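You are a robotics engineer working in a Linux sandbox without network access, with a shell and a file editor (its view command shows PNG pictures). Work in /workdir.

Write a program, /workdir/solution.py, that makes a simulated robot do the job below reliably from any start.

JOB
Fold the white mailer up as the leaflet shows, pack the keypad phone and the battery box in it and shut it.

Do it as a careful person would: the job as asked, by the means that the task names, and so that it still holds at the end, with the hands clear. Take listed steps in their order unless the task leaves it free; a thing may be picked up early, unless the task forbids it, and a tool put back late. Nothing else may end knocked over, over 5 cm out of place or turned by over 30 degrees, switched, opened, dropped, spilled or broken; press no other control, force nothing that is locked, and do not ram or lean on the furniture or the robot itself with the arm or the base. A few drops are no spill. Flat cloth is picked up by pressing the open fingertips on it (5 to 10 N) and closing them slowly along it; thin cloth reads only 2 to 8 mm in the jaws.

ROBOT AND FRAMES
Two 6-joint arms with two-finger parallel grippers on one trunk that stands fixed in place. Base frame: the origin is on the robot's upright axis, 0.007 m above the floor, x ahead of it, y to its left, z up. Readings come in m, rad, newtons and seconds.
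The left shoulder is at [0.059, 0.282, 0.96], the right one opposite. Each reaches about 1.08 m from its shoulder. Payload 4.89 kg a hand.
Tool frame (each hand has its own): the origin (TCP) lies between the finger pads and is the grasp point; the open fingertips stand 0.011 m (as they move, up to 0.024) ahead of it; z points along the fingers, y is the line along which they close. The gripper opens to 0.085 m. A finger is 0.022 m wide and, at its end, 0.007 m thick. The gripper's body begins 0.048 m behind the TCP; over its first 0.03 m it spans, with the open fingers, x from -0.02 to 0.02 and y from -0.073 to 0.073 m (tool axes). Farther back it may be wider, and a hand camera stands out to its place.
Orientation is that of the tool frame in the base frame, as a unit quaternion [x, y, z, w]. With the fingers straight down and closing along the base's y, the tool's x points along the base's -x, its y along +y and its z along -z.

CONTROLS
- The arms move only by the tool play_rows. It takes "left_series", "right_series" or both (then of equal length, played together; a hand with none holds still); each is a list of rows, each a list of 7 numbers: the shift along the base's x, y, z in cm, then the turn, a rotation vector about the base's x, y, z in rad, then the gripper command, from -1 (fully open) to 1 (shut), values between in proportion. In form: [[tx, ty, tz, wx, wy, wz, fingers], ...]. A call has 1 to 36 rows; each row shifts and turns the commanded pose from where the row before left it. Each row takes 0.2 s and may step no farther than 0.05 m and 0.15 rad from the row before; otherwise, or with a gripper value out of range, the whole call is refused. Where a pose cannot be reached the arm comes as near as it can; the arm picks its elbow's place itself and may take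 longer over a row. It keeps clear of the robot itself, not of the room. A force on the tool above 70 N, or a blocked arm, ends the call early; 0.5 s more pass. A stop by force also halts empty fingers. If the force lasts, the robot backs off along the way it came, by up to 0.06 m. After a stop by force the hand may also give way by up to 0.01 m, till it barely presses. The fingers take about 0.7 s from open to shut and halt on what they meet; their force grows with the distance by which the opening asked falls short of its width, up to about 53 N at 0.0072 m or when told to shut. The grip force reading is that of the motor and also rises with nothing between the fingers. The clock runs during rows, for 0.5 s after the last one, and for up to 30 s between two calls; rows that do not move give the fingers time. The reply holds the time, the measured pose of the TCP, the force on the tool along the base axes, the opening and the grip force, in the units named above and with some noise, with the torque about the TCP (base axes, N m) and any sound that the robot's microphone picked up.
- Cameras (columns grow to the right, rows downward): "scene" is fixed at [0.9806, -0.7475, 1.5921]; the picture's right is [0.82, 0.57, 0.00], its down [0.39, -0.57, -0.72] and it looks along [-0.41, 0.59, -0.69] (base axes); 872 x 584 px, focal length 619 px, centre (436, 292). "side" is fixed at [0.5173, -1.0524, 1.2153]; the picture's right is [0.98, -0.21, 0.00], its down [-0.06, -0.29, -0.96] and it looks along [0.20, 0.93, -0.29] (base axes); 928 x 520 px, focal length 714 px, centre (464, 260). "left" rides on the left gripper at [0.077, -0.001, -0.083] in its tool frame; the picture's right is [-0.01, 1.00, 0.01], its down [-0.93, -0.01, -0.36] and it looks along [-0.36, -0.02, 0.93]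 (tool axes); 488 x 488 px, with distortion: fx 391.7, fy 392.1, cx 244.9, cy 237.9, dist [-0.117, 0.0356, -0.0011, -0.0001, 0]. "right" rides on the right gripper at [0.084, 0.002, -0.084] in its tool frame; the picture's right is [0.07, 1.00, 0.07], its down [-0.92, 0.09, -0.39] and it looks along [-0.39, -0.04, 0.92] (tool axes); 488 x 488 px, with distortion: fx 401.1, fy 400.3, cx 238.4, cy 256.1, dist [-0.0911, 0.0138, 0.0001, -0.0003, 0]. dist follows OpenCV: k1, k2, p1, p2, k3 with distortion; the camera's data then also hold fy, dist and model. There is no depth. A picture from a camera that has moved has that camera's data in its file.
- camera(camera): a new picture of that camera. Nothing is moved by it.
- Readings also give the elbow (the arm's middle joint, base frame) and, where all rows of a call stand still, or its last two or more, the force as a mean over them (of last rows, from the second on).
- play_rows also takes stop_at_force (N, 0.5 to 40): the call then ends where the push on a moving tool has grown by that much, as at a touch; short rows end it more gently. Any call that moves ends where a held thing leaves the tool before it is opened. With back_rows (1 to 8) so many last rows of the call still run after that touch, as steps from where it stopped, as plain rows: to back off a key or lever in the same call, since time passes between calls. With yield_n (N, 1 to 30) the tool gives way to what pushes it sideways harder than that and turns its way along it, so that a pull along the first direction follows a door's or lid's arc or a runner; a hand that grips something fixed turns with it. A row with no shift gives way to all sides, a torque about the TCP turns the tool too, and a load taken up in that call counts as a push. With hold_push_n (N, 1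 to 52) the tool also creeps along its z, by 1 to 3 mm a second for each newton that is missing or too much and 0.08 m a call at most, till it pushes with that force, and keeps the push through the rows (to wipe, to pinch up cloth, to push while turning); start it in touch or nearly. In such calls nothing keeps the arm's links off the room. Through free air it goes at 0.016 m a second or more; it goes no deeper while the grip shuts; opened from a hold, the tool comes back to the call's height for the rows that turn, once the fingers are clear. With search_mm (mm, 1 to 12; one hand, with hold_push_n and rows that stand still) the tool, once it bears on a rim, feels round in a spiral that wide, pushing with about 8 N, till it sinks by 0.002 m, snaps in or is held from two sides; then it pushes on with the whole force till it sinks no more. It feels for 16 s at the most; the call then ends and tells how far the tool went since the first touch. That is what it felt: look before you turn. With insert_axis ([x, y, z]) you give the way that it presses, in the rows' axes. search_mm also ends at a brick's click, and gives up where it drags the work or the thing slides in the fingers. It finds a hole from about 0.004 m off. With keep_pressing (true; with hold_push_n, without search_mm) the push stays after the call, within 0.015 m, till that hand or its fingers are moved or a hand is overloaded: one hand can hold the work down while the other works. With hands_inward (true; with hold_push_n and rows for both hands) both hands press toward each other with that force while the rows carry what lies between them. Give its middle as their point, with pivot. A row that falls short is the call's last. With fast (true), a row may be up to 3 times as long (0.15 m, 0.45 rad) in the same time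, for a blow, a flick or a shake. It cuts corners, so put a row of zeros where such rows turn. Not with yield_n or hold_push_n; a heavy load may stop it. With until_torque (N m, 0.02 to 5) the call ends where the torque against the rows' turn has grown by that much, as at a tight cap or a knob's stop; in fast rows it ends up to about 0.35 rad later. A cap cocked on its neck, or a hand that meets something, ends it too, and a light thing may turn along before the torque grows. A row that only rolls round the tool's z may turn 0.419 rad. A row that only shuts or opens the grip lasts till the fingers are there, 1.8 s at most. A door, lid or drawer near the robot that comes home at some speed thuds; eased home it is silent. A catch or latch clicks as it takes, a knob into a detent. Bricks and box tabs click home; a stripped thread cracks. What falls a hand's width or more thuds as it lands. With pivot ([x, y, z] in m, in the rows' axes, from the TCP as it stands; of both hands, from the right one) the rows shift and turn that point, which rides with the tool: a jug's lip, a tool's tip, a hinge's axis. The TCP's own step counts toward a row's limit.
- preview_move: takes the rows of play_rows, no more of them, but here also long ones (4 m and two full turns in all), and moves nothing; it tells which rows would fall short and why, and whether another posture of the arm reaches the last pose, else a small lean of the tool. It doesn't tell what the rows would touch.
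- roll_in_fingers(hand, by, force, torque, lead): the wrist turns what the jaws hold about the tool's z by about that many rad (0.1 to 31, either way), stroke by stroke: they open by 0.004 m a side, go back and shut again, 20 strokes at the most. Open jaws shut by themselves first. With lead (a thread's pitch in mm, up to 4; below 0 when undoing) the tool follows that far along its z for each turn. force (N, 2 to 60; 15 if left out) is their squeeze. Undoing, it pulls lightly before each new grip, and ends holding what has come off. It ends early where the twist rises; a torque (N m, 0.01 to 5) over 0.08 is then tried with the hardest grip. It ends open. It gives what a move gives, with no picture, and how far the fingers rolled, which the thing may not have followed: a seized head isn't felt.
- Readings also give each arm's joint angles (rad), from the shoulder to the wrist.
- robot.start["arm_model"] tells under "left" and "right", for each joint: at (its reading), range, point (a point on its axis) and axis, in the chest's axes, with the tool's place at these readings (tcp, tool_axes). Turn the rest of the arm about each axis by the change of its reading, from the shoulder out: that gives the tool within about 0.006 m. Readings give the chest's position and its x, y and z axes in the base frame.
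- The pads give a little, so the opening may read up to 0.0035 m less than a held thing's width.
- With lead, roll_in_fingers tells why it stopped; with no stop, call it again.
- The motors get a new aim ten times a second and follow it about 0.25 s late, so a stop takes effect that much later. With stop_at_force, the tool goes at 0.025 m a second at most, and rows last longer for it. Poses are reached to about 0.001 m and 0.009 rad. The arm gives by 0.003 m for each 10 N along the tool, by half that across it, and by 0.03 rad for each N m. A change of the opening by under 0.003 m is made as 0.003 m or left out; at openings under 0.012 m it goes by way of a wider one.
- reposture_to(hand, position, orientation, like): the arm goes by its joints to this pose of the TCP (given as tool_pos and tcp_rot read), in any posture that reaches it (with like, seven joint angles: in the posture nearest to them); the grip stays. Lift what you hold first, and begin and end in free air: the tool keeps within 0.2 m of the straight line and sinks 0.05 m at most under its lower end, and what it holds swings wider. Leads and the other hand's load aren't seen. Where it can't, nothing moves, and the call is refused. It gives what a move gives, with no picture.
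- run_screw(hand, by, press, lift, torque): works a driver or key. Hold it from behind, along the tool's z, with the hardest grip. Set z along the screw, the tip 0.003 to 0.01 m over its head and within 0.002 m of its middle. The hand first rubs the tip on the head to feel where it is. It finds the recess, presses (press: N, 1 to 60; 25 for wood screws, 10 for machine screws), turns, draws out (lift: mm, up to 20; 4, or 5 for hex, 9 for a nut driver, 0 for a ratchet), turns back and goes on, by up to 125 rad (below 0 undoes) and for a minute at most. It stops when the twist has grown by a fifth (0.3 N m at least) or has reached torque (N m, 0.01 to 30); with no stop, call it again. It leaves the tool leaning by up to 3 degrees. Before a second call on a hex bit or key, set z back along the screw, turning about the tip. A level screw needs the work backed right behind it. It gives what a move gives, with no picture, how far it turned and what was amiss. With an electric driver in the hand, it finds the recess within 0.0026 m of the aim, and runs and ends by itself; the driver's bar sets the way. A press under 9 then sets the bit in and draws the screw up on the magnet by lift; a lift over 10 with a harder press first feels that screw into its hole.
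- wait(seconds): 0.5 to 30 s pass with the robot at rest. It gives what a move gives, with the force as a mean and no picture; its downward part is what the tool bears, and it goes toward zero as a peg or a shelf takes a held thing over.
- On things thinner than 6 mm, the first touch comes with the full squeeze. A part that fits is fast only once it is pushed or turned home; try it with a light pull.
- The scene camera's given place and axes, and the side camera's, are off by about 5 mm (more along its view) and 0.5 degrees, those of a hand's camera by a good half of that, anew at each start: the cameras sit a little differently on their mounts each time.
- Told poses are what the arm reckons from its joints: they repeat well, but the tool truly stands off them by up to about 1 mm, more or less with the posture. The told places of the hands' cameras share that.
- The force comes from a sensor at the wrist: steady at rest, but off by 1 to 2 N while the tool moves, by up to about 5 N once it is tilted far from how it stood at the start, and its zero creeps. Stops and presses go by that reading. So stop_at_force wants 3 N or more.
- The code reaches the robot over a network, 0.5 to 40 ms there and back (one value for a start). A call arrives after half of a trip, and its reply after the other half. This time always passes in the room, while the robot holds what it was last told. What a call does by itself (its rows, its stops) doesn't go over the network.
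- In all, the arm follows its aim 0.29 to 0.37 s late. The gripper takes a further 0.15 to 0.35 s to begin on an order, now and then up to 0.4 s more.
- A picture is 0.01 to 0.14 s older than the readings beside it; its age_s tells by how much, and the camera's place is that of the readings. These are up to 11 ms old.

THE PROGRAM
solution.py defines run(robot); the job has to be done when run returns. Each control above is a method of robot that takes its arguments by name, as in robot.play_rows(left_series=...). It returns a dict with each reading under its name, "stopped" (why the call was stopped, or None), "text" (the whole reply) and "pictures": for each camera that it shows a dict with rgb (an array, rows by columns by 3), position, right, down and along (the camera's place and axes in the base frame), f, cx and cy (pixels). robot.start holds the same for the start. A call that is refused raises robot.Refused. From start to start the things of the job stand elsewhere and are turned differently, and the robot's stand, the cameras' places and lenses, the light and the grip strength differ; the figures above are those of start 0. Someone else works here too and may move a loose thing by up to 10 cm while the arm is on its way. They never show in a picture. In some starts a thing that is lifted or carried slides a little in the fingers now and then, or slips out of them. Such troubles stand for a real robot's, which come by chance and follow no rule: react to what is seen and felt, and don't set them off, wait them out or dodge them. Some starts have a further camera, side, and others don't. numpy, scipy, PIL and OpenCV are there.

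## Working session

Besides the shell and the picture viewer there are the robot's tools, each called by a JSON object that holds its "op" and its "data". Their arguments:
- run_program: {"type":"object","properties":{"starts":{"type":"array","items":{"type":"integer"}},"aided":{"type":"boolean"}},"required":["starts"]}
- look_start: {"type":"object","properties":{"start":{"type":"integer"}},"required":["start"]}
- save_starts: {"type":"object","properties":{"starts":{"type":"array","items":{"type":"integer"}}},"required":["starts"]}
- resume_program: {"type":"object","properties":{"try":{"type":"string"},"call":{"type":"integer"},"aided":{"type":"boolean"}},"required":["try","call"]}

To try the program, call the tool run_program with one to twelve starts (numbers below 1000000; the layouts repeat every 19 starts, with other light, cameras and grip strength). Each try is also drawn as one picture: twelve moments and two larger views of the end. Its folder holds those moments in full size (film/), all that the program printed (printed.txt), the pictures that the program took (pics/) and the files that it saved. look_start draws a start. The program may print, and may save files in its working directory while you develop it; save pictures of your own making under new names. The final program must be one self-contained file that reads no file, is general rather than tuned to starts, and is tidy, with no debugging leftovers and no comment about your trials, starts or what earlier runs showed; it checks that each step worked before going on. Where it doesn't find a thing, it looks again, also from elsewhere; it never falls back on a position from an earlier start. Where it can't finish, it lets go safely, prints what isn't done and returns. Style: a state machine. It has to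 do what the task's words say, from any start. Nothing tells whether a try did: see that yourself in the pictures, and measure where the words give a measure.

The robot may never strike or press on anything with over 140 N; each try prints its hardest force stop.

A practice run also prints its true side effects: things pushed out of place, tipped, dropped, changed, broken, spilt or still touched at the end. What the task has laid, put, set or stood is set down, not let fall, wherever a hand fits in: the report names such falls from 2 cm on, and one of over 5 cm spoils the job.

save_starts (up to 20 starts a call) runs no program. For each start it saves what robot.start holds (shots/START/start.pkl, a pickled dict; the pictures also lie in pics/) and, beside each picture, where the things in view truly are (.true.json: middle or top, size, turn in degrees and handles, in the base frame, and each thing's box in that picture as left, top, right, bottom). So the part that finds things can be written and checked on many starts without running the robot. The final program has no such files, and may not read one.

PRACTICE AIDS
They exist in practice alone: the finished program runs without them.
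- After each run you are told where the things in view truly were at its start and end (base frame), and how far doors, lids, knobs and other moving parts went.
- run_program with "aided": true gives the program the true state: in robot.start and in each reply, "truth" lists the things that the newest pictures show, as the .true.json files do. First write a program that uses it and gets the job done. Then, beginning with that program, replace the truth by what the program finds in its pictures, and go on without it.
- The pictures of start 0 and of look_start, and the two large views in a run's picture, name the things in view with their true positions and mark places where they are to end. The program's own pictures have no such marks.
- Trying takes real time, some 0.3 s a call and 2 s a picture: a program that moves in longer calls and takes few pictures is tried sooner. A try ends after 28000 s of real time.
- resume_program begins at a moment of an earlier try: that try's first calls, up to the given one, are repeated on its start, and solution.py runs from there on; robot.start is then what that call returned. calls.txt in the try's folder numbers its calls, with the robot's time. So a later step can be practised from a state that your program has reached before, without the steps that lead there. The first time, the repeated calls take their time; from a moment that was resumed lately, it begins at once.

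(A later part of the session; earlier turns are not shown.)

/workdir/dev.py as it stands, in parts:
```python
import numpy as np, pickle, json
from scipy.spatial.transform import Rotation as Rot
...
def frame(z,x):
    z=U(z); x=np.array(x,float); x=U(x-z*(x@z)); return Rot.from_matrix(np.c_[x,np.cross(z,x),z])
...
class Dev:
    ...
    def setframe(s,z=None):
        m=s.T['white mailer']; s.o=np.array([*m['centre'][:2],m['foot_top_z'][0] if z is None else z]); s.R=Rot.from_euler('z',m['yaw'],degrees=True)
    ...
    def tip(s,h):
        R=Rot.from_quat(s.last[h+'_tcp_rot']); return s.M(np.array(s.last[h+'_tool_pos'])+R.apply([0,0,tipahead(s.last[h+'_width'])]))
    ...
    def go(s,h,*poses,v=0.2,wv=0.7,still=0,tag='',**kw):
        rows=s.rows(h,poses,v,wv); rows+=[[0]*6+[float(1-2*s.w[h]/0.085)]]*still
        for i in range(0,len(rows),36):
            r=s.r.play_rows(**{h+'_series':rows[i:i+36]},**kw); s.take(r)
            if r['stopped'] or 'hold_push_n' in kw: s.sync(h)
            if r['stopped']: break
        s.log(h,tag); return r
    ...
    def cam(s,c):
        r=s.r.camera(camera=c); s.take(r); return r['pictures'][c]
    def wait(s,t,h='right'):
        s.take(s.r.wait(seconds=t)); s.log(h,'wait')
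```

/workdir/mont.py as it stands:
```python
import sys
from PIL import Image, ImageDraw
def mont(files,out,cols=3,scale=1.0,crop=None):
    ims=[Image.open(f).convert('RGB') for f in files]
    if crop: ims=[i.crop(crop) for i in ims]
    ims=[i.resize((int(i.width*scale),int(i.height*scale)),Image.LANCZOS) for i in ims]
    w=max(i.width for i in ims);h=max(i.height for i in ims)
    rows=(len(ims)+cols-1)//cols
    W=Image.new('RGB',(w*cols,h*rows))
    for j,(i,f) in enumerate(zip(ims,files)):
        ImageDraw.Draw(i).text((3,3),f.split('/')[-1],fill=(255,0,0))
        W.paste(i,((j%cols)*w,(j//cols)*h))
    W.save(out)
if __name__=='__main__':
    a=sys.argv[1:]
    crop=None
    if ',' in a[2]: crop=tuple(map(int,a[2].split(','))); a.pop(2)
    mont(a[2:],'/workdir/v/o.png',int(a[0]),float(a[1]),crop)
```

{"op": "run_program", "data": {"starts": [2], "aided": true}}

```text
start 2: the program ran to its end; ended at 157 s after 75 calls; force stops 0; side effects: mailer is still touched; picture: runs/003_start2/film.png
truly, at the start (base frame, m): white mailer middle [0.732, -0.029, 0.739], turned -105.0 degrees; keypad phone middle [0.637, 0.305, 0.746], turned -95.0 degrees; white mailer inside top [0.736, -0.03, 0.741], turned -105.0 degrees; battery box middle [0.839, -0.286, 0.746], turned 155.0 degrees; white mailer left inner wall middle [0.78, 0.153, 0.739], turned to 0.0 degrees (shut 90.0, open 0.0); leaflet middle [0.959, 0.251, 0.87], turned -56.0 degrees; white mailer left wall top middle [0.772, 0.121, 0.739], turned to 0.0 degrees (shut 90.0, open 0.0); white mailer left front ear middle [0.682, 0.101, 0.739], turned to -0.0 degrees (shut 90.0, open 0.0); white mailer right inner wall middle [0.685, -0.211, 0.739], turned to 0.0 degrees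 (shut 90.0, open 0.0); white mailer right wall top middle [0.693, -0.18, 0.739], turned to 0.0 degrees (shut 90.0, open 0.0); white mailer left outer wall middle [0.764, 0.09, 0.739], turned to -0.0 degrees (shut 90.0, open 0.0); white mailer right front ear middle [0.624, -0.118, 0.739], turned to -0.0 degrees (shut 90.0, open 0.0); white mailer right outer wall middle [0.701, -0.148, 0.739], turned to -0.0 degrees (shut 90.0, open 0.0); white mailer right back ear middle [0.783, -0.16, 0.739], turned to 0.0 degrees (shut 90.0, open 0.0); white mailer left back ear middle [0.841, 0.06, 0.739], turned to 0.0 degrees (shut 90.0, open 0.0); white mailer front wall middle [0.652, -0.008, 0.739], turned to 0.0 degrees (shut 90.0, open 0.0)
truly, at the end (base frame, m): white mailer middle [0.733, -0.03, 0.739], turned -104.0 degrees; keypad phone middle [0.637, 0.305, 0.746], turned -95.0 degrees; white mailer inside top [0.737, -0.03, 0.741], turned -104.0 degrees; battery box middle [0.839, -0.286, 0.746], turned 155.0 degrees; white mailer front wall middle [0.653, -0.009, 0.739], turned to 0.3 degrees (shut 90.0, open 0.0); white mailer left outer wall middle [0.764, 0.09, 0.739], turned to 0.0 degrees (shut 90.0, open 0.0); white mailer back wall middle [0.815, -0.05, 0.739], turned to -0.0 degrees (shut 90.0, open 0.0); white mailer right front ear middle [0.626, -0.119, 0.739], turned to 0.0 degrees (shut 90.0, open 0.0); white mailer left front ear middle [0.682, 0.101, 0.739], turned to 0.0 degrees (shut 90.0, open 0.0); white mailer left back ear middle [0.841, 0.06, 0.739], turned to 0.0 degrees (shut 90.0, open 0.0); white mailer left wall top middle [0.772, 0.122, 0.739], turned to -0.0 degrees (shut 90.0, open 0.0); white mailer left inner wall middle [0.78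, 0.153, 0.739], turned to 0.0 degrees (shut 90.0, open 0.0); white mailer right outer wall middle [0.703, -0.149, 0.739], turned to -0.0 degrees (shut 90.0, open 0.0); white mailer lid middle [0.894, -0.07, 0.739], turned to 0.0 degrees (shut 90.0, open 0.0); white mailer right back ear middle [0.785, -0.16, 0.739], turned to 0.0 degrees (shut 90.0, open 0.0); white mailer right wall top middle [0.695, -0.181, 0.739], turned to -0.0 degrees (shut 90.0, open 0.0)
truly, parts that move: white mailer left inner wall turns from 90 (shut) to 0 (open) degrees: 0 at the start, 0 to 0 on the way, 0 at the end; white mailer left wall top turns from 90 (shut) to 0 (open) degrees: 0 at the start, 0 to 0 on the way, -0 at the end; white mailer left front ear turns from 90 (shut) to 0 (open) degrees: -0 at the start, -0 to -0 on the way, 0 at the end; white mailer right inner wall turns from 90 (shut) to 0 (open) degrees: 0 at the start, 0 to 0 on the way, 0 at the end; white mailer right wall top turns from 90 (shut) to 0 (open) degrees: 0 at the start, 0 to 0 on the way, -0 at the end; white mailer left outer wall turns from 90 (shut) to 0 (open) degrees: -0 at the start, -0 to -0 on the way, 0 at the end; white mailer right front ear turns from 90 (shut) to 0 (open) degrees: -0 at the start, -0 to -0 on the way, 0 at the end; white mailer right outer wall turns from 90 (shut) to 0 (open) degrees: -0 at the start, -0 to -0 on the way, -0 at the end
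] box[0 0 1] 0/0 | 
77  r tip[  49.3 -124.4    0.7] w0 F[-0.2 -0.8  0. ] box[0 0 1] 0/0 | 
78  r tip[  49.  -123.5    0.7] w0 F[-0.  -0.3 -0.1] box[0 0 1] 0/0 | 
80  r tip[  49.3 -122.8    0.6] w0 F[-0.1 -1.1  0.1] box[0 1 1] 0/0 | 
81  r tip[  49.4 -122.9    0.7] w0 F[-0.1 -0.2  0.1] box[0 1 1] 1/0 | 
82  r tip[  49.1 -122.2    0.8] w0 F[ 0.  -1.6  0. ] box[0 1 1] 1/0 | 
84 a3 r tip[  49.9 -121.8    2.9] w0 F[-0.3 -0.4  0. ] box[0 1 1] 1/0 | 
85 a6 r tip[  49.6 -121.     5.9] w0 F[ 0.1 -0.1 -0.2] box[0 1 1] 1/0 | 
86 a10 r tip[  49.6 -121.3    9.2] w0 F[-0.1  0.2 -0.2] box[0 1 1] 1/0 | 
87 a15 r tip[  49.1 -120.3   14.3] w0 F[-0.1 -0.1 -0.7] box[0 1 1] 1/0 | 
89 a20 r tip[  49.7 -118.3   18.7] w0 F[-0.3 -0.2 -0.3] box[0 1 1] 1/0 | 
90 a30 r tip[  49.1 -114.4   26.5] w0 F[ 0.  -0.1 -0.4] box[0 1 1] 1/0 | 
92 a40 r tip[  48.8 -108.2   34.1] w0 F[-0.5 -0.  -0.5] box[0 1 1] 1/0 | 
94 a50 r tip[  49.2 -101.3   40.2] w0 F[ 0.2 -0.6 -0.1] box[0 1 1] 1/0 | 
95 a60 r tip[ 49.5 -92.6  45.4] w0 F[ 0.1 -0.3 -0.2] box[0 1 1] 1/0 | 
97 a60 r tip[ 48.7 -87.9  39.7] w0 F[ 0.3 -0.2  0.3] box[0 1 1] 1/0 | 
99 rel r tip[  49.7 -129.5   38.2] w0 F[-0.   0.5  0.4] box[0 1 1] 1/0 | 
105 wait r tip[  49.8 -129.5   38.2] w0 F[0.1 0.3 0.2] box[0 1 1] 1/0 | 
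105  r tip[  49.9 -129.8   34.3] w0 F[0.3 0.2 0.3] box[0 1 1] 1/0 | 
108 a90 r tip[ 49.8 -65.9  46.3] w0 F[ 0.  -0.5  0.1] box[0 1 1] 1/0 | 
111 rel r tip[  49.3 -129.5   44.1] w0 F[0.1 0.2 0.1] box[0 1 1] 1/0 | 
117 wait r tip[  49.3 -129.5   44.1] w0 F[ 0.2  0.3 -0.1] box[0 1 1] 1/0 | 
117  r tip[  49.6 -129.6   34.6] w0 F[ 0.1 -0.1  0.4] box[0 1 1] 1/0 | 
121 a110 r tip[ 49.4 -51.1  43.4] w0 F[ 0.3 -0.7 -0.1] box[0 1 1] 1/0 | 
124 rel r tip[  49.5 -130.5   82.1] w0 F[ 0.2  0.1 -0.4] box[0 1 1] 1/0 | 
129 wait r tip[  49.5 -130.5   82. ] w0 F[ 0.3  0.3 -0.3] box[0 1 1] 1/0 | 
130  r tip[  49.7 -130.7   34.9] w0 F[ 0.2 -0.4  0.3] box[0 1 1] 1/0 | 
134 a130 r tip[ 49.1 -37.5  35.9] w0 F[-0.  -0.6 -0.1] box[0 1 1] 1/0 | 
137 rel r tip[  49.  -129.4   74.2] w0 F[ 0.2  0.1 -0.3] box[0 1 1] 1/0 | 
143 wait r tip[  49.  -129.3   74.3] w0 F[ 0.2  0.1 -0.4] box[0 1 1] 1/0 | 
144  r tip[  48.5 -129.6   35.3] w0 F[0.  0.  0.6] box[0 1 1] 1/0 | 
148 a150 r tip[ 49.5 -26.   25.1] w0 F[ 0.  -0.1  0.2] box[1 1 1] 1/0 | 
151 rel r tip[  49.4 -128.9   63.6] w0 F[-0.3  0.  -0.6] box[1 1 1] 1/0 | 
157 wait r tip[  49.4 -128.8   63.5] w0 F[ 0.1  0.2 -0.6] box[1 1 1] 1/0 | 
157  r tip[  49.5 -129.3   35.5] w0 F[-0.2 -0.1  0.3] box[1 1 1] 1/0 |
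```

```bash
cd /workdir; head -34 runs/003_start2/printed.txt; grep -vE "^(left|right|chest|t:|\[)" runs/002_start0/printed.txt; python3 mont.py 3 1.2 $(ls runs/003_start2/pics/*_left.png | tail -6); cp v/o.png v/o1.png; python3 mont.py 2 0.9 $(ls runs/003_start2/pics/*_scene.png | tail -3 | head -2)
```

```text
3  r tip[9.910e+01 1.000e-01 1.999e+02] w0 F[ 0.6 -0.3  0. ] box[0 0 1] 0/0 | 
7  l tip[-100.4    0.5  201.1] w85 F[-2.4 -0.1 -3.4] box[0 0 1] 0/0 |  the left forearm leant on something, up to 19 N
9  r tip[ 99.7  -0.4 200.3] w40 F[0.1 0.  0.3] box[0 0 1] 0/0 |  the left forearm leant on something, up to 18 N
11  r tip[ 99.4   0.3 200.3] w85 F[-0.1 -0.   0.6] box[0 0 1] 0/0 |  the left forearm leant on something, up to 6 N
15  r tip[ 9.980e+01 -2.000e-01  2.005e+02] w85 F[-0.1 -0.3  0.5] box[0 0 1] 0/0 |  the left forearm leant on something, up to 5 N
17  r tip[100.   -0.4 200.5] w40 F[ 0.   0.  -0.3] box[0 0 1] 0/0 |  the left forearm leant on something, up to 5 N
20  r tip[ 99.4   0.2 199.8] w0 F[-0.3 -0.2 -0.2] box[0 0 1] 0/0 |  the left forearm leant on something, up to 5 N
23  l tip[-101.2    0.6  200.8] w0 F[ 0.4 -1.  -2.3] box[0 0 1] 0/0 | 
27  r tip[39.4 -0.1 12.3] w0 F[ 0.3 -0.   0.3] box[0 0 1] 0/0 | 
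31 touch r tip[39.5 -0.3  2.2] w0 F[0.  0.  1.8] box[0 0 1] 0/0 |  stopped in row 16 (right hand): the force on the tool changed by as much as was asked; the commanded pose now 
32 wait r tip[39.5 -0.3  2.3] w0 F[-0.1  0.2  1.1] box[0 0 1] 0/0 | 
34  r tip[40.7  0.3 11.7] w20 F[-0.1 -0.1 -0.6] box[0 0 1] 0/0 | 
37 touch r tip[40.7 -0.   2.6] w20 F[-0.1  0.1  1.3] box[0 0 1] 0/0 |  stopped in row 16 (right hand): the force on the tool changed by as much as was asked; the commanded pose now 
38 wait r tip[40.7 -0.   2.6] w20 F[-0.   0.1  0.9] box[0 0 1] 0/0 | 
40  r tip[39.4  0.2 12.1] w40 F[0.2 0.1 0. ] box[0 0 1] 0/0 | 
44 touch r tip[39.1  0.5  3. ] w40 F[0.3 0.2 1.2] box[0 0 1] 0/0 |  stopped in row 15 (right hand): the force on the tool changed by as much as was asked; the commanded pose now 
45 wait r tip[39.1  0.5  3. ] w40 F[ 0.1 -0.2  0.5] box[0 0 1] 0/0 | 
46  r tip[40.6 -0.1 11.6] w60 F[ 0.   0.2 -0.2] box[0 0 1] 0/0 | 
50 touch r tip[40.8 -0.1  2.8] w60 F[ 0.2 -0.1  1.4] box[0 0 1] 0/0 |  stopped in row 16 (right hand): the force on the tool changed by as much as was asked; the commanded pose now 
51 wait r tip[40.7 -0.1  2.8] w60 F[0.2 0.1 0.7] box[0 0 1] 0/0 | 
53  r tip[39.5 -0.3 11.2] w85 F[0.  0.3 0.2] box[0 0 1] 0/0 | 
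57 touch r tip[39.5 -0.3  2.5] w85 F[ 0.1 -0.2  1.1] box[0 0 1] 0/0 |  stopped in row 16 (right hand): the force on the tool changed by as much as was asked; the commanded pose now 
58 wait r tip[39.5 -0.3  2.4] w85 F[0.1 0.2 1.3] box[0 0 1] 0/0 | 
59  r tip[40.5  0.1 19.3] w85 F[ 0.   0.  -0.3] box[0 0 1] 0/0 | 
61  r tip[  50.8 -135.    10.1] w0 F[ 0.  -0.1  0. ] box[0 0 1] 0/0 | 
64 table r tip[  50.6 -134.8   -0.5] w0 F[ 0.1 -0.1  1.1] box[0 0 1] 0/0 |  stopped in row 15 (right hand): the force on the tool changed by as much as was asked; the commanded pose now 
65 wait r tip[  50.6 -134.8   -0.5] w0 F[-0.1 -0.2  0.5] box[0 0 1] 0/0 | 
66  r tip[  49.3 -134.2    0.4] w0 F[-0.1 -0.1  0.1] box[0 0 1] 0/0 | 
68  l tip[-20.9   0.3  15.7] w0 F[ 0.3 -0.3 -1.1] box[0 0 1] 0/0 | 
73 hold l tip[-21.2   0.2   5.2] w0 F[ 0.4 -2.1  0.3] box[0 0 1] 0/0 |  stopped in row 21 (left hand): the force on the tool changed by as much as was asked; the commanded pose now l
74 wait l tip[-21.2   0.2   5.2] w0 F[ 0.1 -2.   0.6] box[0 0 1] 0/0 | 
76  r tip[  48.8 -125.4    0.5] w0 F[ 0.1 -0.6 -0.3] box[0 0 1] 0/0 | 
77  r tip[  49.3 -124.4    0.7] w0 F[-0.2 -0.8  0. ] box[0 0 1] 0/0 | 
78  r tip[  49.  -123.5    0.7] w0 F[-0.  -0.3 -0.1] box[0 0 1] 0/0 | 
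/workdir/runs/002_start0 3.13.15 (main, Aug  5 2026, 12:25:43) [GCC 15.3.0]
```

View /workdir/v/o1.png

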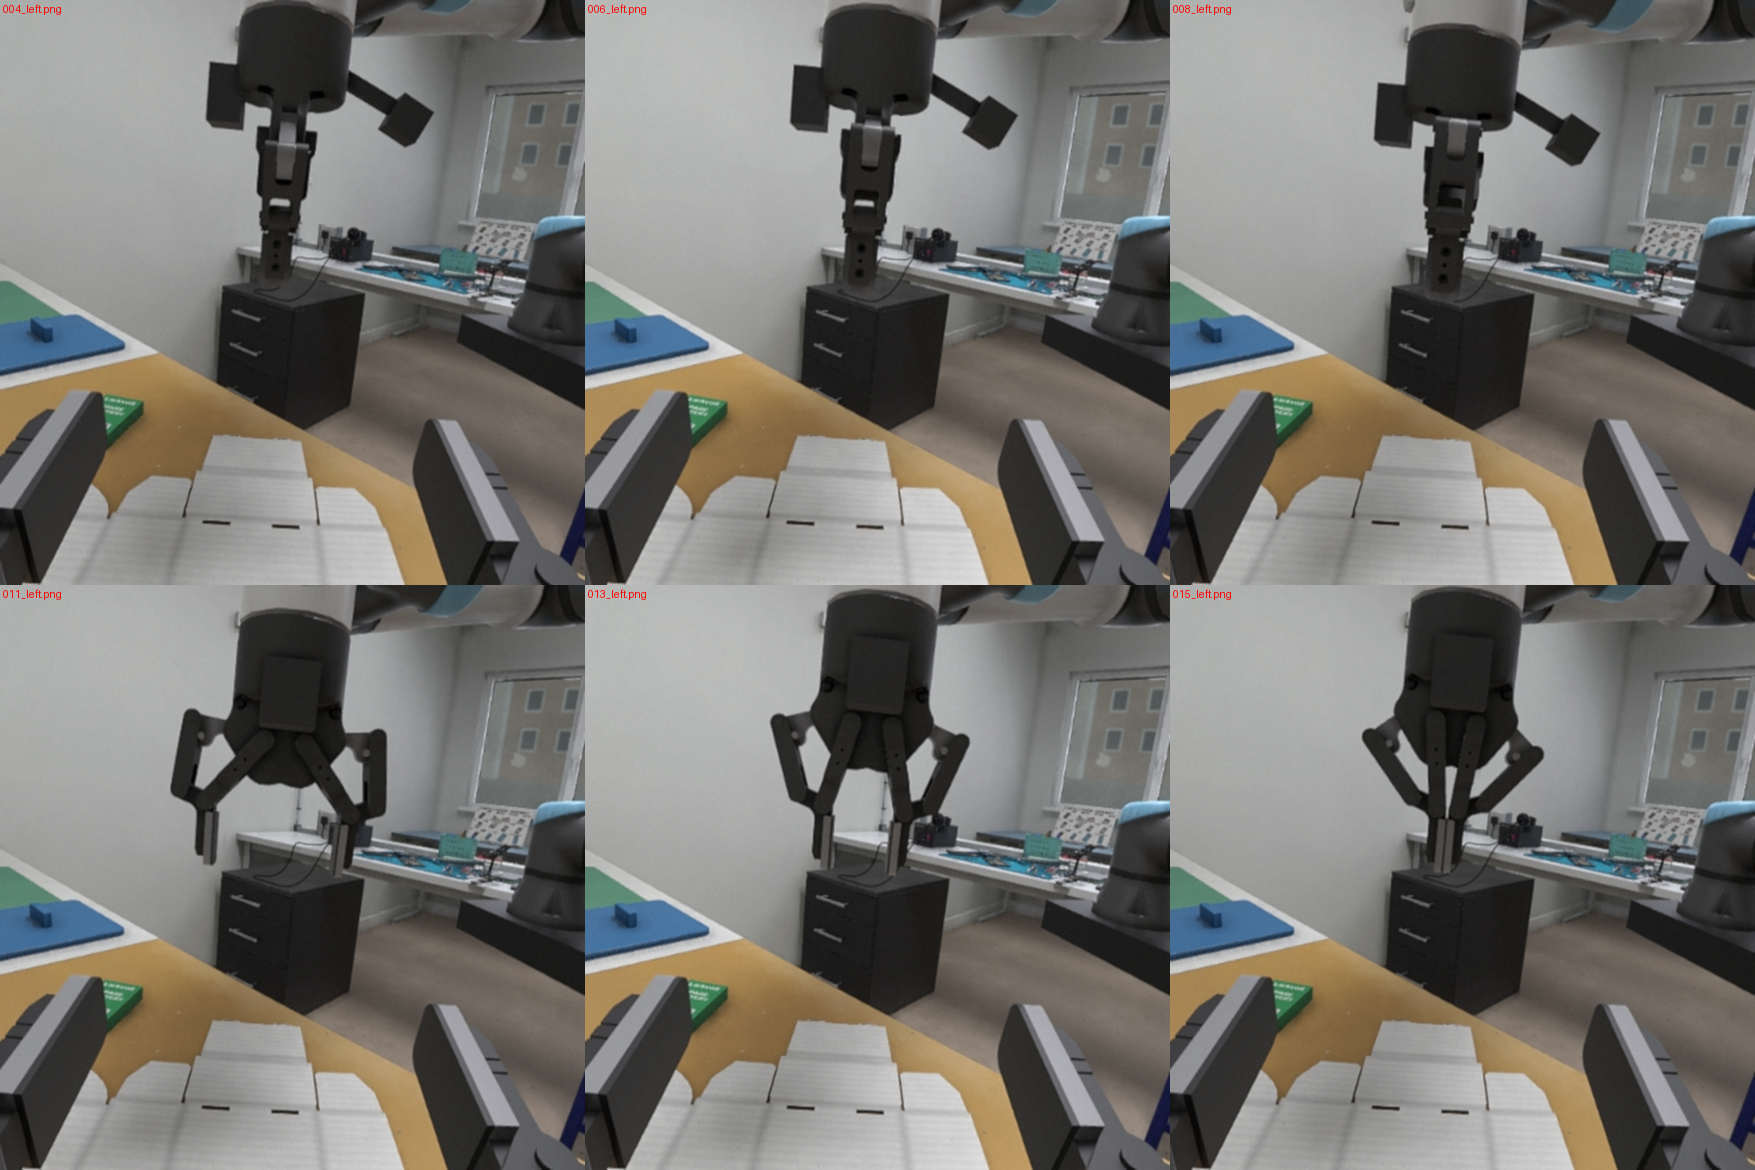

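View /workdir/v/o.png

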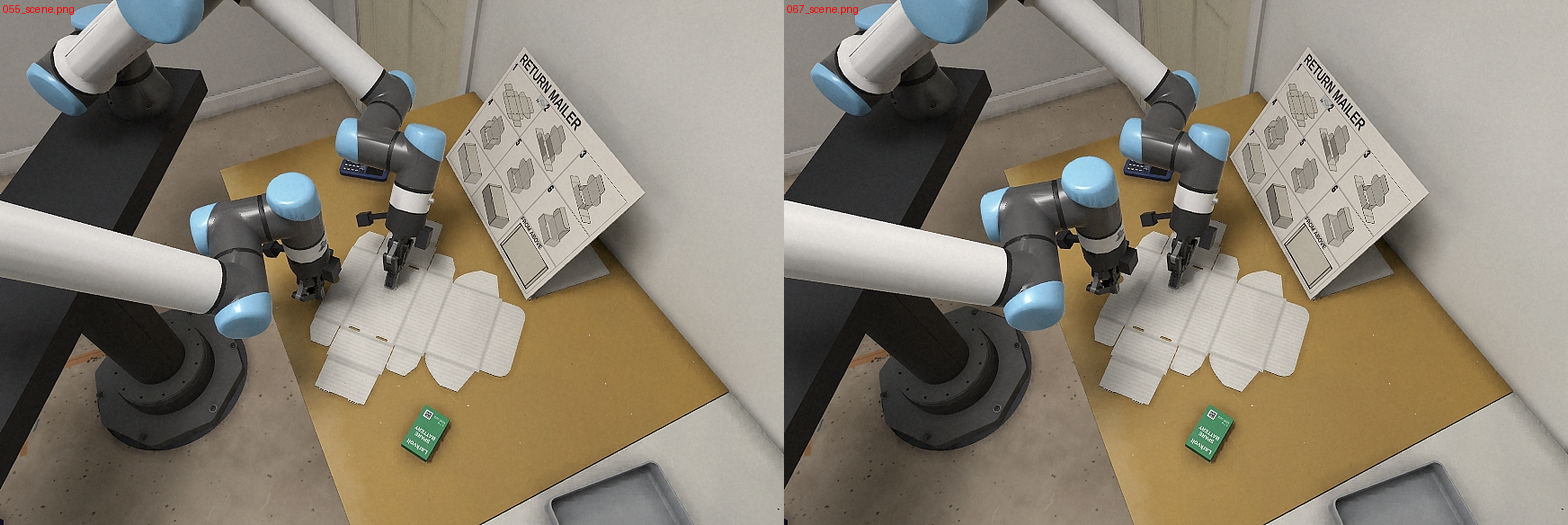

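```bash
cd /workdir; sed -i 's/e\[:110\]/e[:250]/; s/^import numpy as np, pickle, json/import numpy as np, pickle, json\nnp.set_printoptions(suppress=True)/' dev.py; cat > solution.py <<'EOF'
import sys; sys.path.insert(0,'/workdir')
from dev import *
def run(robot):
    d=Dev(robot); d.setframe(); P=d.pose
    X=(0,-1,0)
    zl=(np.sin(.6),0,-np.cos(.6))
    d.go('left',P((-100,0,200),z=zl,x=X,w=0))
    d.go('right',P((50,-135,100),x=X,w=0),P((50,-135,10),x=X,w=0),still=3)
    d.go('right',P((50,-135,-8),x=X,w=0),v=0.004,stop_at_force=4,tag='table')
    z0=d.tip('right')[2]
    d.go('right',P((50,-135,z0+1.0),x=X,w=0),still=2)
    d.go('left',P((-50,20,8),z=zl,x=X,w=0))
    d.go('left',P((-50,20,1),z=zl,x=X,w=0),v=0.01,still=3,tag='hold')
    for y in (-126,-125,-124,-123.5,-123,-122.5):
        d.go('right',P((50,y,z0+1.0),x=X,w=0),v=0.02,still=2)
    for a in (3,6,10,15,20,30,40,50,60):
        r=np.radians(a)
        d.go('right',P((50,-54-11-57.5*np.cos(r),z0+1+52*np.sin(r)),x=X,w=0),v=0.02,still=2,tag=f'a{a}')
    d.cam('scene')
    for a in (60,90,110,130,150):
        r=np.radians(a)
        d.go('right',P((50,-54-11+45*-np.cos(r)-1.5*np.sin(r),z0+1.5+45*np.sin(r)),x=X,w=0),v=0.04,still=3,tag=f'a{a}')
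        d.go('right',P((50,-130,z0+45*np.sin(r)+ (40 if a>100 else 0)),x=X,w=0),v=0.05,still=3,tag='rel')
        d.wait(5)
        d.go('right',P((50,-130,z0+25),x=X,w=0))
    d.cam('scene')
EOF
```

```text
(no output)
```

{"op": "run_program", "data": {"starts": [2], "aided": true}}

```text
start 2: the program ran to its end; ended at 98 s after 43 calls; force stops 0; side effects: mailer is still touched; picture: runs/004_start2/film.png
truly, at the start (base frame, m): white mailer middle [0.732, -0.029, 0.739], turned -105.0 degrees; keypad phone middle [0.637, 0.305, 0.746], turned -95.0 degrees; white mailer inside top [0.736, -0.03, 0.741], turned -105.0 degrees; battery box middle [0.839, -0.286, 0.746], turned 155.0 degrees; white mailer left inner wall middle [0.78, 0.153, 0.739], turned to 0.0 degrees (shut 90.0, open 0.0); leaflet middle [0.959, 0.251, 0.87], turned -56.0 degrees; white mailer left wall top middle [0.772, 0.121, 0.739], turned to 0.0 degrees (shut 90.0, open 0.0); white mailer left front ear middle [0.682, 0.101, 0.739], turned to -0.0 degrees (shut 90.0, open 0.0); white mailer right inner wall middle [0.685, -0.211, 0.739], turned to 0.0 degrees (shut 90.0, open 0.0); white mailer right wall top middle [0.693, -0.18, 0.739], turned to 0.0 degrees (shut 90.0, open 0.0); white mailer left outer wall middle [0.764, 0.09, 0.739], turned to -0.0 degrees (shut 90.0, open 0.0); white mailer right front ear middle [0.624, -0.118, 0.739], turned to -0.0 degrees (shut 90.0, open 0.0); white mailer right outer wall middle [0.701, -0.148, 0.739], turned to -0.0 degrees (shut 90.0, open 0.0); white mailer right back ear middle [0.783, -0.16, 0.739], turned to 0.0 degrees (shut 90.0, open 0.0); white mailer left back ear middle [0.841, 0.06,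 0.739], turned to 0.0 degrees (shut 90.0, open 0.0); white mailer front wall middle [0.652, -0.008, 0.739], turned to 0.0 degrees (shut 90.0, open 0.0)
truly, at the end (base frame, m): white mailer middle [0.733, -0.03, 0.739], turned -104.0 degrees; keypad phone middle [0.637, 0.305, 0.746], turned -95.0 degrees; white mailer inside top [0.737, -0.031, 0.741], turned -104.0 degrees; battery box middle [0.839, -0.286, 0.746], turned 155.0 degrees; white mailer left outer wall middle [0.764, 0.09, 0.739], turned to 0.0 degrees (shut 90.0, open 0.0); white mailer left back ear middle [0.841, 0.06, 0.739], turned to 0.0 degrees (shut 90.0, open 0.0); white mailer front wall middle [0.653, -0.009, 0.739], turned to 0.2 degrees (shut 90.0, open 0.0); white mailer back wall middle [0.814, -0.05, 0.739], turned to 0.0 degrees (shut 90.0, open 0.0); white mailer right front ear middle [0.625, -0.119, 0.739], turned to 0.0 degrees (shut 90.0, open 0.0); white mailer left wall top middle [0.772, 0.121, 0.739], turned to -0.0 degrees (shut 90.0, open 0.0); white mailer left front ear middle [0.682, 0.101, 0.739], turned to 0.0 degrees (shut 90.0, open 0.0); white mailer left inner wall middle [0.78, 0.153, 0.739], turned to -0.0 degrees (shut 90.0, open 0.0); white mailer left lid wing middle [0.92, 0.029, 0.739], turned to 0.0 degrees (shut 90.0, open 0.0); white mailer right outer wall middle [0.703, -0.149, 0.739], turned to -0.0 degrees (shut 90.0, open 0.0); white mailer lid middle [0.893, -0.071, 0.739], turned to -0.0 degrees (shut 90.0, open 0.0); white mailer right wall top middle [0.694, -0.181, 0.739], turned to 0.0 degrees (shut 90.0, open 0.0)
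truly, parts that move: white mailer left inner wall turns from 90 (shut) to 0 (open) degrees: 0 at the start, 0 to 0 on the way, -0 at the end; white mailer left wall top turns from 90 (shut) to 0 (open) degrees: 0 at the start, 0 to 0 on the way, -0 at the end; white mailer left front ear turns from 90 (shut) to 0 (open) degrees: -0 at the start, -0 to -0 on the way, 0 at the end; white mailer right inner wall turns from 90 (shut) to 0 (open) degrees: 0 at the start, 0 to 0 on the way, 0 at the end; white mailer right wall top turns from 90 (shut) to 0 (open) degrees: 0 at the start, 0 to 0 on the way, 0 at the end; white mailer left outer wall turns from 90 (shut) to 0 (open) degrees: -0 at the start, -0 to -0 on the way, 0 at the end; white mailer right front ear turns from 90 (shut) to 0 (open) degrees: -0 at the start, -0 to -0 on the way, 0 at the end; white mailer right outer wall turns from 90 (shut) to 0 (open) degrees: -0 at the start, -0 to -0 on the way, -0 at the end
0.7] w0 F[ 0.1 -0.4  0.1] box[0 0 1] 0/0 | 
17  r tip[  50.8 -124.7    1. ] w0 F[ 0.1 -0.2  0.4] box[0 0 1] 0/0 | 
18  r tip[  50.6 -123.9    0.1] w0 F[ 0.1 -0.4  0.2] box[0 0 1] 0/0 | 
20  r tip[  50.2 -123.2    0.4] w0 F[-0.2 -0.9  0.5] box[0 0 1] 0/0 | 
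21  r tip[  50.3 -123.1    0.4] w0 F[ 0.1 -1.1  0.2] box[0 0 1] 0/0 | 
22  r tip[  50.9 -122.5    0.6] w0 F[ 0.3 -1.4 -0.1] box[1 1 1] 1/0 | 
23 a3 r tip[  50.7 -121.7    3.4] w0 F[-0.4 -0.1 -0.5] box[1 1 1] 1/0 | 
25 a6 r tip[  50.6 -122.1    5.8] w0 F[ 0.2 -0.3 -0.4] box[1 1 1] 1/0 | 
26 a10 r tip[  50.1 -121.5    9.2] w0 F[ 0.2 -0.1 -0.8] box[1 1 1] 1/0 | 
27 a15 r tip[  50.6 -120.3   13.7] w0 F[ 0.3 -0.  -0.3] box[1 1 1] 1/0 | 
29 a20 r tip[  50.  -118.8   18.2] w0 F[ 0.   0.  -0.1] box[1 1 1] 1/0 | 
30 a30 r tip[  50.8 -114.8   26.5] w0 F[ 0.1 -0.2 -0.6] box[1 1 1] 1/0 | 
32 a40 r tip[  50.  -108.6   34.1] w0 F[ 0.  -0.4 -0.5] box[1 1 1] 1/0 | 
34 a50 r tip[  50.1 -101.5   40.7] w0 F[ 0.1 -0.2 -0.3] box[1 1 1] 1/0 | 
35 a60 r tip[ 50.1 -93.8  45.3] w0 F[ 0.  -0.1 -0.1] box[1 1 1] 1/0 | 
37 a60 r tip[ 50.3 -89.   39.6] w0 F[0.4 0.1 0.3] box[1 1 1] 1/0 | 
39 rel r tip[  50.6 -130.    38.3] w0 F[-0.1  0.6 -0.1] box[1 1 1] 1/0 | 
44 wait r tip[  50.6 -130.    38.3] w0 F[0.2 0.5 0.1] box[1 1 1] 1/0 | 
45  r tip[  50.8 -130.4   24.2] w0 F[0.2 0.1 0.4] box[1 1 1] 1/0 | 
48 a90 r tip[ 50.6 -66.4  45.8] w0 F[-0.1 -0.4  0. ] box[1 1 1] 1/0 | 
51 rel r tip[  50.9 -130.2   44.6] w0 F[-0.1  0.4  0. ] box[1 1 1] 1/0 | 
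56 wait r tip[  51.  -130.2   44.6] w0 F[-0.2  0.3  0.2] box[1 1 1] 1/0 | 
57  r tip[  50.9 -130.4   24.6] w0 F[-0.3  0.   0.4] box[1 1 1] 1/0 | 
61 a110 r tip[ 51.3 -51.3  43.1] w0 F[ 0.2 -0.9 -0.1] box[1 1 1] 1/0 | 
64 rel r tip[  51.5 -130.6   82. ] w0 F[-0.1  0.2 -0.1] box[1 1 1] 1/0 | 
69 wait r tip[  51.5 -130.6   82. ] w0 F[0.1 0.1 0. ] box[1 1 1] 1/0 | 
70  r tip[  51.1 -130.7   24.7] w0 F[ 0.1 -0.2  0.3] box[1 1 1] 1/0 | 
74 a130 r tip[ 51.3 -38.   34.9] w0 F[ 0.1 -0.6  0. ] box[1 1 1] 1/0 | 
77 rel r tip[  51.5 -129.6   74.1] w0 F[ 0.1  0.2 -0.2] box[1 1 1] 1/0 | 
83 wait r tip[  51.5 -129.6   74.1] w0 F[ 0.1  0.3 -0.1] box[1 1 1] 1/0 | 
84  r tip[  50.7 -129.8   24.4] w0 F[0.1 0.1 0.3] box[1 1 1] 1/0 | 
88 a150 r tip[ 51.6 -25.8  23.1] w0 F[-0.1 -0.3 -0.1] box[1 1 1] 1/0 | 
91 rel r tip[  51.4 -128.7   61.1] w0 F[ 0.2  0.1 -0.2] box[1 1 1] 1/0 | 
97 wait r tip[  51.4 -128.7   61.1] w0 F[ 0.3  0.4 -0.1] box[1 1 1] 1/0 | 
98  r tip[  51.1 -129.2   24.3] w0 F[0.1 0.  0.4] box[1 1 1] 1/0 |
```

```bash
cd /workdir; head -8 runs/004_start2/printed.txt
```

```text
2  l tip[-99.6  -0.3 200.3] w0 F[-0.4 -1.3 -2.2] box[0 0 1] 0/0 | 
6  r tip[  49.8 -135.6   10.1] w0 F[-0.1  0.2  0.3] box[0 0 1] 0/0 | 
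10 table r tip[  49.7 -135.6   -0.4] w0 F[0.2 0.6 0.6] box[0 0 1] 0/0 |  stopped in row 17 (right hand): the force on the tool changed by as much as was asked; the commanded pose now lies on the row's line, as far along as the tool got
11  r tip[  50.5 -134.3    0.5] w0 F[ 0.3 -0.3  0.4] box[0 0 1] 0/0 | 
12  l tip[-49.2  19.4   8.5] w0 F[-0.3 -0.5 -2.2] box[0 0 1] 0/0 | 
14 hold l tip[-49.4  19.8   4.5] w0 F[-0.6 -3.7  6.1] box[0 0 1] 0/0 | 
16  r tip[  50.4 -125.9    0.7] w0 F[ 0.1 -0.4  0.1] box[0 0 1] 0/0 | 
17  r tip[  50.8 -124.7    1. ] w0 F[ 0.1 -0.2  0.4] box[0 0 1] 0/0 | 
```

```bash
cd /workdir; cat > solution.py <<'EOF'
import sys; sys.path.insert(0,'/workdir')
from dev import *
def run(robot):
    d=Dev(robot); d.setframe(); P=d.pose
    X=(0,-1,0)
    zl=(np.sin(.5),0,-np.cos(.5)); XL=(-1,0,0)
    d.go('left',P((-100,0,200),z=zl,x=XL,w=85))
    d.go('right',P((30,-135,100),x=X,w=0),P((30,-135,10),x=X,w=0),still=3)
    d.go('right',P((30,-135,-8),x=X,w=0),v=0.004,stop_at_force=4,tag='table')
    z0=d.tip('right')[2]
    d.go('right',P((30,-135,z0+.8),x=X,w=0),still=2)
    d.go('left',P((-50,0,12),z=zl,x=XL,w=85))
    d.go('left',P((-50,0,1),z=zl,x=XL,w=85),v=0.01,still=3,tag='hold')
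    for y in (-124,-123,-122):
        d.go('right',P((30,y,z0+.8),x=X,w=0),v=0.02,still=2)
    for a in (2,4,6,10,15,20,30,40):
        r=np.radians(a)
        d.go('right',P((30,-54-11-57*np.cos(r),z0+.8+52*np.sin(r)),x=X,w=0),v=0.02,still=2,tag=f'a{a}')
    d.cam('scene')
    d.go('right',P((30,-100,20),x=X,w=0),v=0.02,still=2)
    d.go('left',P((-50,0,30),z=zl,x=XL,w=85),P((-50,70,30),z=zl,x=XL,w=85),P((-50,70,12),z=zl,x=XL,w=85))
    d.go('left',P((-50,70,1),z=zl,x=XL,w=85),v=0.01,still=3,tag='hold')
    for a in (60,90,110,130,150):
        r=np.radians(a)
        d.go('right',P((30,-54-11+45*-np.cos(r)-1.5*np.sin(r),z0+1.5+45*np.sin(r)),x=X,w=0),v=0.04,still=3,tag=f'a{a}')
        d.go('right',P((30,-70,45),x=X,w=0) if a>100 else P((30,-90,10),x=X,w=0),P((30,-115,3),x=X,w=0),v=0.05,still=3,tag='rel')
        d.wait(5)
    d.cam('scene')
EOF
```

```text
(no output)
```

{"op": "run_program", "data": {"starts": [2], "aided": true}}

```text
start 2: the program ran to its end; ended at 95 s after 37 calls; force stops 0; side effects: mailer is still touched; mailer lid is still touched; picture: runs/005_start2/film.png
truly, at the start (base frame, m): white mailer middle [0.732, -0.029, 0.739], turned -105.0 degrees; keypad phone middle [0.637, 0.305, 0.746], turned -95.0 degrees; white mailer inside top [0.736, -0.03, 0.741], turned -105.0 degrees; battery box middle [0.839, -0.286, 0.746], turned 155.0 degrees; white mailer left inner wall middle [0.78, 0.153, 0.739], turned to 0.0 degrees (shut 90.0, open 0.0); leaflet middle [0.959, 0.251, 0.87], turned -56.0 degrees; white mailer left wall top middle [0.772, 0.121, 0.739], turned to 0.0 degrees (shut 90.0, open 0.0); white mailer left front ear middle [0.682, 0.101, 0.739], turned to -0.0 degrees (shut 90.0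, open 0.0); white mailer right inner wall middle [0.685, -0.211, 0.739], turned to 0.0 degrees (shut 90.0, open 0.0); white mailer right wall top middle [0.693, -0.18, 0.739], turned to 0.0 degrees (shut 90.0, open 0.0); white mailer left outer wall middle [0.764, 0.09, 0.739], turned to -0.0 degrees (shut 90.0, open 0.0); white mailer right front ear middle [0.624, -0.118, 0.739], turned to -0.0 degrees (shut 90.0, open 0.0); white mailer right outer wall middle [0.701, -0.148, 0.739], turned to -0.0 degrees (shut 90.0, open 0.0); white mailer right back ear middle [0.783, -0.16, 0.739], turned to 0.0 degrees (shut 90.0, open 0.0); white mailer left back ear middle [0.841, 0.06, 0.739], turned to 0.0 degrees (shut 90.0, open 0.0); white mailer front wall middle [0.652, -0.008, 0.739], turned to 0.0 degrees (shut 90.0, open 0.0)
truly, at the end (base frame, m): white mailer middle [0.733, -0.029, 0.739], turned -104.0 degrees; keypad phone middle [0.637, 0.305, 0.746], turned -95.0 degrees; white mailer inside top [0.737, -0.03, 0.741], turned -104.0 degrees; battery box middle [0.839, -0.286, 0.746], turned 155.0 degrees; white mailer front wall middle [0.653, -0.009, 0.74], turned to 0.8 degrees (shut 90.0, open 0.0); white mailer back wall middle [0.814, -0.05, 0.739], turned to -0.0 degrees (shut 90.0, open 0.0); white mailer left back ear middle [0.841, 0.06, 0.739], turned to 0.0 degrees (shut 90.0, open 0.0); white mailer right front ear middle [0.625, -0.119, 0.74], turned to 0.0 degrees (shut 90.0, open 0.0); white mailer left outer wall middle [0.764, 0.09, 0.739], turned to 0.0 degrees (shut 90.0, open 0.0); white mailer left lid wing middle [0.92, 0.029, 0.739], turned to 0.0 degrees (shut 90.0, open 0.0); white mailer lid middle [0.894, -0.071, 0.739], turned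 to 0.0 degrees (shut 90.0, open 0.0); white mailer left wall top middle [0.772, 0.122, 0.739], turned to -0.0 degrees (shut 90.0, open 0.0); white mailer left front ear middle [0.682, 0.101, 0.74], turned to 0.0 degrees (shut 90.0, open 0.0); white mailer left inner wall middle [0.78, 0.153, 0.739], turned to -0.0 degrees (shut 90.0, open 0.0); white mailer right outer wall middle [0.703, -0.148, 0.739], turned to -0.0 degrees (shut 90.0, open 0.0); white mailer right back ear middle [0.784, -0.16, 0.739], turned to 0.0 degrees (shut 90.0, open 0.0)
truly, parts that move: white mailer left inner wall turns from 90 (shut) to 0 (open) degrees: 0 at the start, 0 to 0 on the way, -0 at the end; white mailer left wall top turns from 90 (shut) to 0 (open) degrees: 0 at the start, 0 to 0 on the way, -0 at the end; white mailer left front ear turns from 90 (shut) to 0 (open) degrees: -0 at the start, -0 to -0 on the way, 0 at the end; white mailer right inner wall turns from 90 (shut) to 0 (open) degrees: 0 at the start, 0 to 0 on the way, 0 at the end; white mailer right wall top turns from 90 (shut) to 0 (open) degrees: 0 at the start, 0 to 0 on the way, 0 at the end; white mailer left outer wall turns from 90 (shut) to 0 (open) degrees: -0 at the start, -0 to -0 on the way, 0 at the end; white mailer right front ear turns from 90 (shut) to 0 (open) degrees: -0 at the start, -0 to -0 on the way, 0 at the end; white mailer right outer wall turns from 90 (shut) to 0 (open) degrees: -0 at the start, -0 to -0 on the way, -0 at the end
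nged by as much as was asked; the commanded pose now lies on the row's line, as far along as the tool got
12  r tip[  29.7 -135.4    0.4] w0 F[0.  0.  0.2] box[0 0 1] 0/0 | 
14  l tip[-49.4   0.5  11.2] w85 F[ 0.3 -0.8 -1.3] box[0 0 1] 0/0 | 
16 hold l tip[-49.5   0.8   7.6] w86 F[ 0.1 -4.4 11. ] box[0 0 1] 0/0 | 
18  r tip[  29.4 -124.     0.6] w0 F[ 0.3 -0.7  0.1] box[0 0 1] 0/0 | 
19  r tip[  29.1 -123.5    0.7] w0 F[ 0.1 -0.7  0. ] box[0 0 1] 0/0 | 
20  r tip[  29.6 -123.1    0.2] w0 F[-0.4 -3.   0.8] box[0 1 1] 0/0 | 
22 a2 r tip[  29.3 -122.6    2.7] w0 F[ 0.2 -2.6 -0.3] box[0 1 1] 1/0 | F=1
23 a4 r tip[  29.  -121.8    3.9] w0 F[ 0.2 -0.3 -0.6] box[0 1 1] 1/0 | F=1
24 a6 r tip[  29.1 -122.1    6.3] w0 F[ 0.   0.  -0.3] box[0 1 1] 1/0 | F=1
25 a10 r tip[  29.6 -121.5    9.3] w0 F[-0.4 -0.2 -0.3] box[0 1 1] 1/0 | F=1
27 a15 r tip[  28.7 -120.5   13.7] w0 F[ 0.4  0.2 -0.5] box[0 1 1] 1/0 | F=1
28 a20 r tip[  29.6 -119.1   18. ] w0 F[ 0.   0.2 -0.4] box[0 1 1] 1/0 | F=1
30 a30 r tip[  29.6 -114.5   26. ] w0 F[ 0.1 -0.5 -0.3] box[0 1 1] 1/0 | F=1
31 a40 r tip[  29.3 -109.    33.7] w0 F[ 0.  -0.5 -0.4] box[0 1 1] 1/0 | F=1
33  r tip[  29.1 -100.6   20.5] w0 F[ 0.7 -0.2  0.4] box[0 1 1] 1/0 | F=1
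35  l tip[-49.9  69.8  11.8] w85 F[ 0.5 -1.8 -2.2] box[0 1 1] 1/0 | F=1
37 hold l tip[-49.4  70.2   7.5] w86 F[ 1.3 -4.7  9.5] box[0 1 1] 1/0 | F=1
39 a60 r tip[ 29.8 -89.2  40.6] w0 F[ 0.1 -0.1 -0.8] box[0 1 1] 1/0 | F=1
42 rel r tip[  29.3 -115.4    3.2] w0 F[-0.1  0.2  0.3] box[0 1 1] 1/0 | F=1
47 wait r tip[  29.3 -115.3    3.2] w0 F[-0.1  0.5  0. ] box[0 1 1] 1/0 | F=1
50 a90 r tip[ 29.3 -66.4  46.7] w0 F[-0.1 -0.5 -0.1] box[0 1 1] 1/0 | F=1
53 rel r tip[  28.7 -114.7    3.9] w0 F[0.2 0.5 0.4] box[0 1 1] 1/0 | F=1
58 wait r tip[  28.7 -114.7    3.8] w0 F[0.  0.6 0.3] box[0 1 1] 1/0 | F=1
62 a110 r tip[ 29.8 -50.8  43.9] w0 F[ 0.1 -0.6 -0.3] box[0 1 1] 1/0 | F=1
65 rel r tip[  29.  -114.5    3.7] w0 F[0.2 0.4 0.1] box[0 1 1] 1/0 | F=1
70 wait r tip[  29.  -114.5    3.7] w0 F[0.3 0.2 0.2] box[0 1 1] 1/0 | F=1
74 a130 r tip[ 28.7 -37.7  36.5] w0 F[ 0.3 -0.7  0. ] box[0 1 1] 1/0 | F=1
77 rel r tip[  28.6 -114.8    4.4] w0 F[-0.1  0.4  0.3] box[0 1 1] 1/0 | F=1
83 wait r tip[  28.6 -114.7    4.3] w0 F[-0.1  0.1  0.4] box[0 1 1] 1/0 | F=1
86 a150 r tip[ 28.6 -27.   24.7] w0 F[ 0.  -0.4  0.2] box[0 1 1] 1/0 | F=1
90 rel r tip[  28.5 -114.6    4.1] w0 F[-0.2  0.5  0.3] box[0 1 1] 1/0 | F=1
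95 wait r tip[  28.5 -114.6    4.2] w0 F[-0.1  0.3  0.4] box[0 1 1] 1/0 | F=1
```

```bash
cd /workdir; cat > solution.py <<'EOF'
import sys; sys.path.insert(0,'/workdir')
from dev import *
def run(robot):
    sys.stdout=open('log.txt','w',buffering=1)
    d=Dev(robot); d.setframe(); P=d.pose
    X=(0,-1,0)
    zl=(np.sin(.6),0,-np.cos(.6)); XL=(-1,0,0)
    d.go('left',P((-100,20,200),z=zl,x=XL,w=85))
    d.go('right',P((30,-135,100),x=X,w=0),P((30,-135,10),x=X,w=0),still=3)
    d.go('right',P((30,-135,-8),x=X,w=0),v=0.004,stop_at_force=4,tag='table')
    z0=d.tip('right')[2]
    d.go('right',P((30,-135,20),x=X,w=0),still=2)
    d.go('left',P((-30,30,14),z=zl,x=XL,w=85))
    d.go('left',P((-30,30,-2),z=zl,x=XL,w=85),v=0.01,still=3,tag='hold')
    def Q(p,off,z,x,w):
        return P(np.array(p)-frame(z,x).apply(off),z=z,x=x,w=w)
    t=np.radians(25)
    variants=[('narrow',(-11,0,0),(0,0,-1),(0,-1,0),0,0.4),
      ('outer',(0,-7,0),(0,0,-1),(1,0,0),0,0.4),
      ('pad8',(0,42.5,0),(0,np.sin(.14),-np.cos(.14)),(1,0,0),85,1.3),
      ('pad17',(0,42.5,0),(0,np.sin(.3),-np.cos(.3)),(1,0,0),85,2.1)]
    for name,off,z,x,w,h in variants:
        print(name)
        d.go('right',Q((30,-125,20),off,z,x,w),Q((30,-120,z0+h),off,z,x,w),still=3)
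        for y in (-114,-112,-111,-110):
            d.go('right',Q((30,y,z0+h),off,z,x,w),v=0.02,still=2)
        for a in (2,4,6,10,15):
            r=np.radians(a)
            d.go('right',Q((30,-51-59*np.cos(r),z0+h+52*np.sin(r)),off,z,x,w),v=0.02,still=2,tag=f'a{a}')
        d.go('right',Q((30,-125,20),off,z,x,w),Q((30,-125,40),off,z,x,w),tag='rel')
        d.go('right',P((30,-95,40),x=(1,0,0),w=0),P((30,-95,2),x=(1,0,0),w=0),P((30,-95,40),x=(1,0,0),w=0),v=0.05,tag='flat')
EOF
```

```text
(no output)
```

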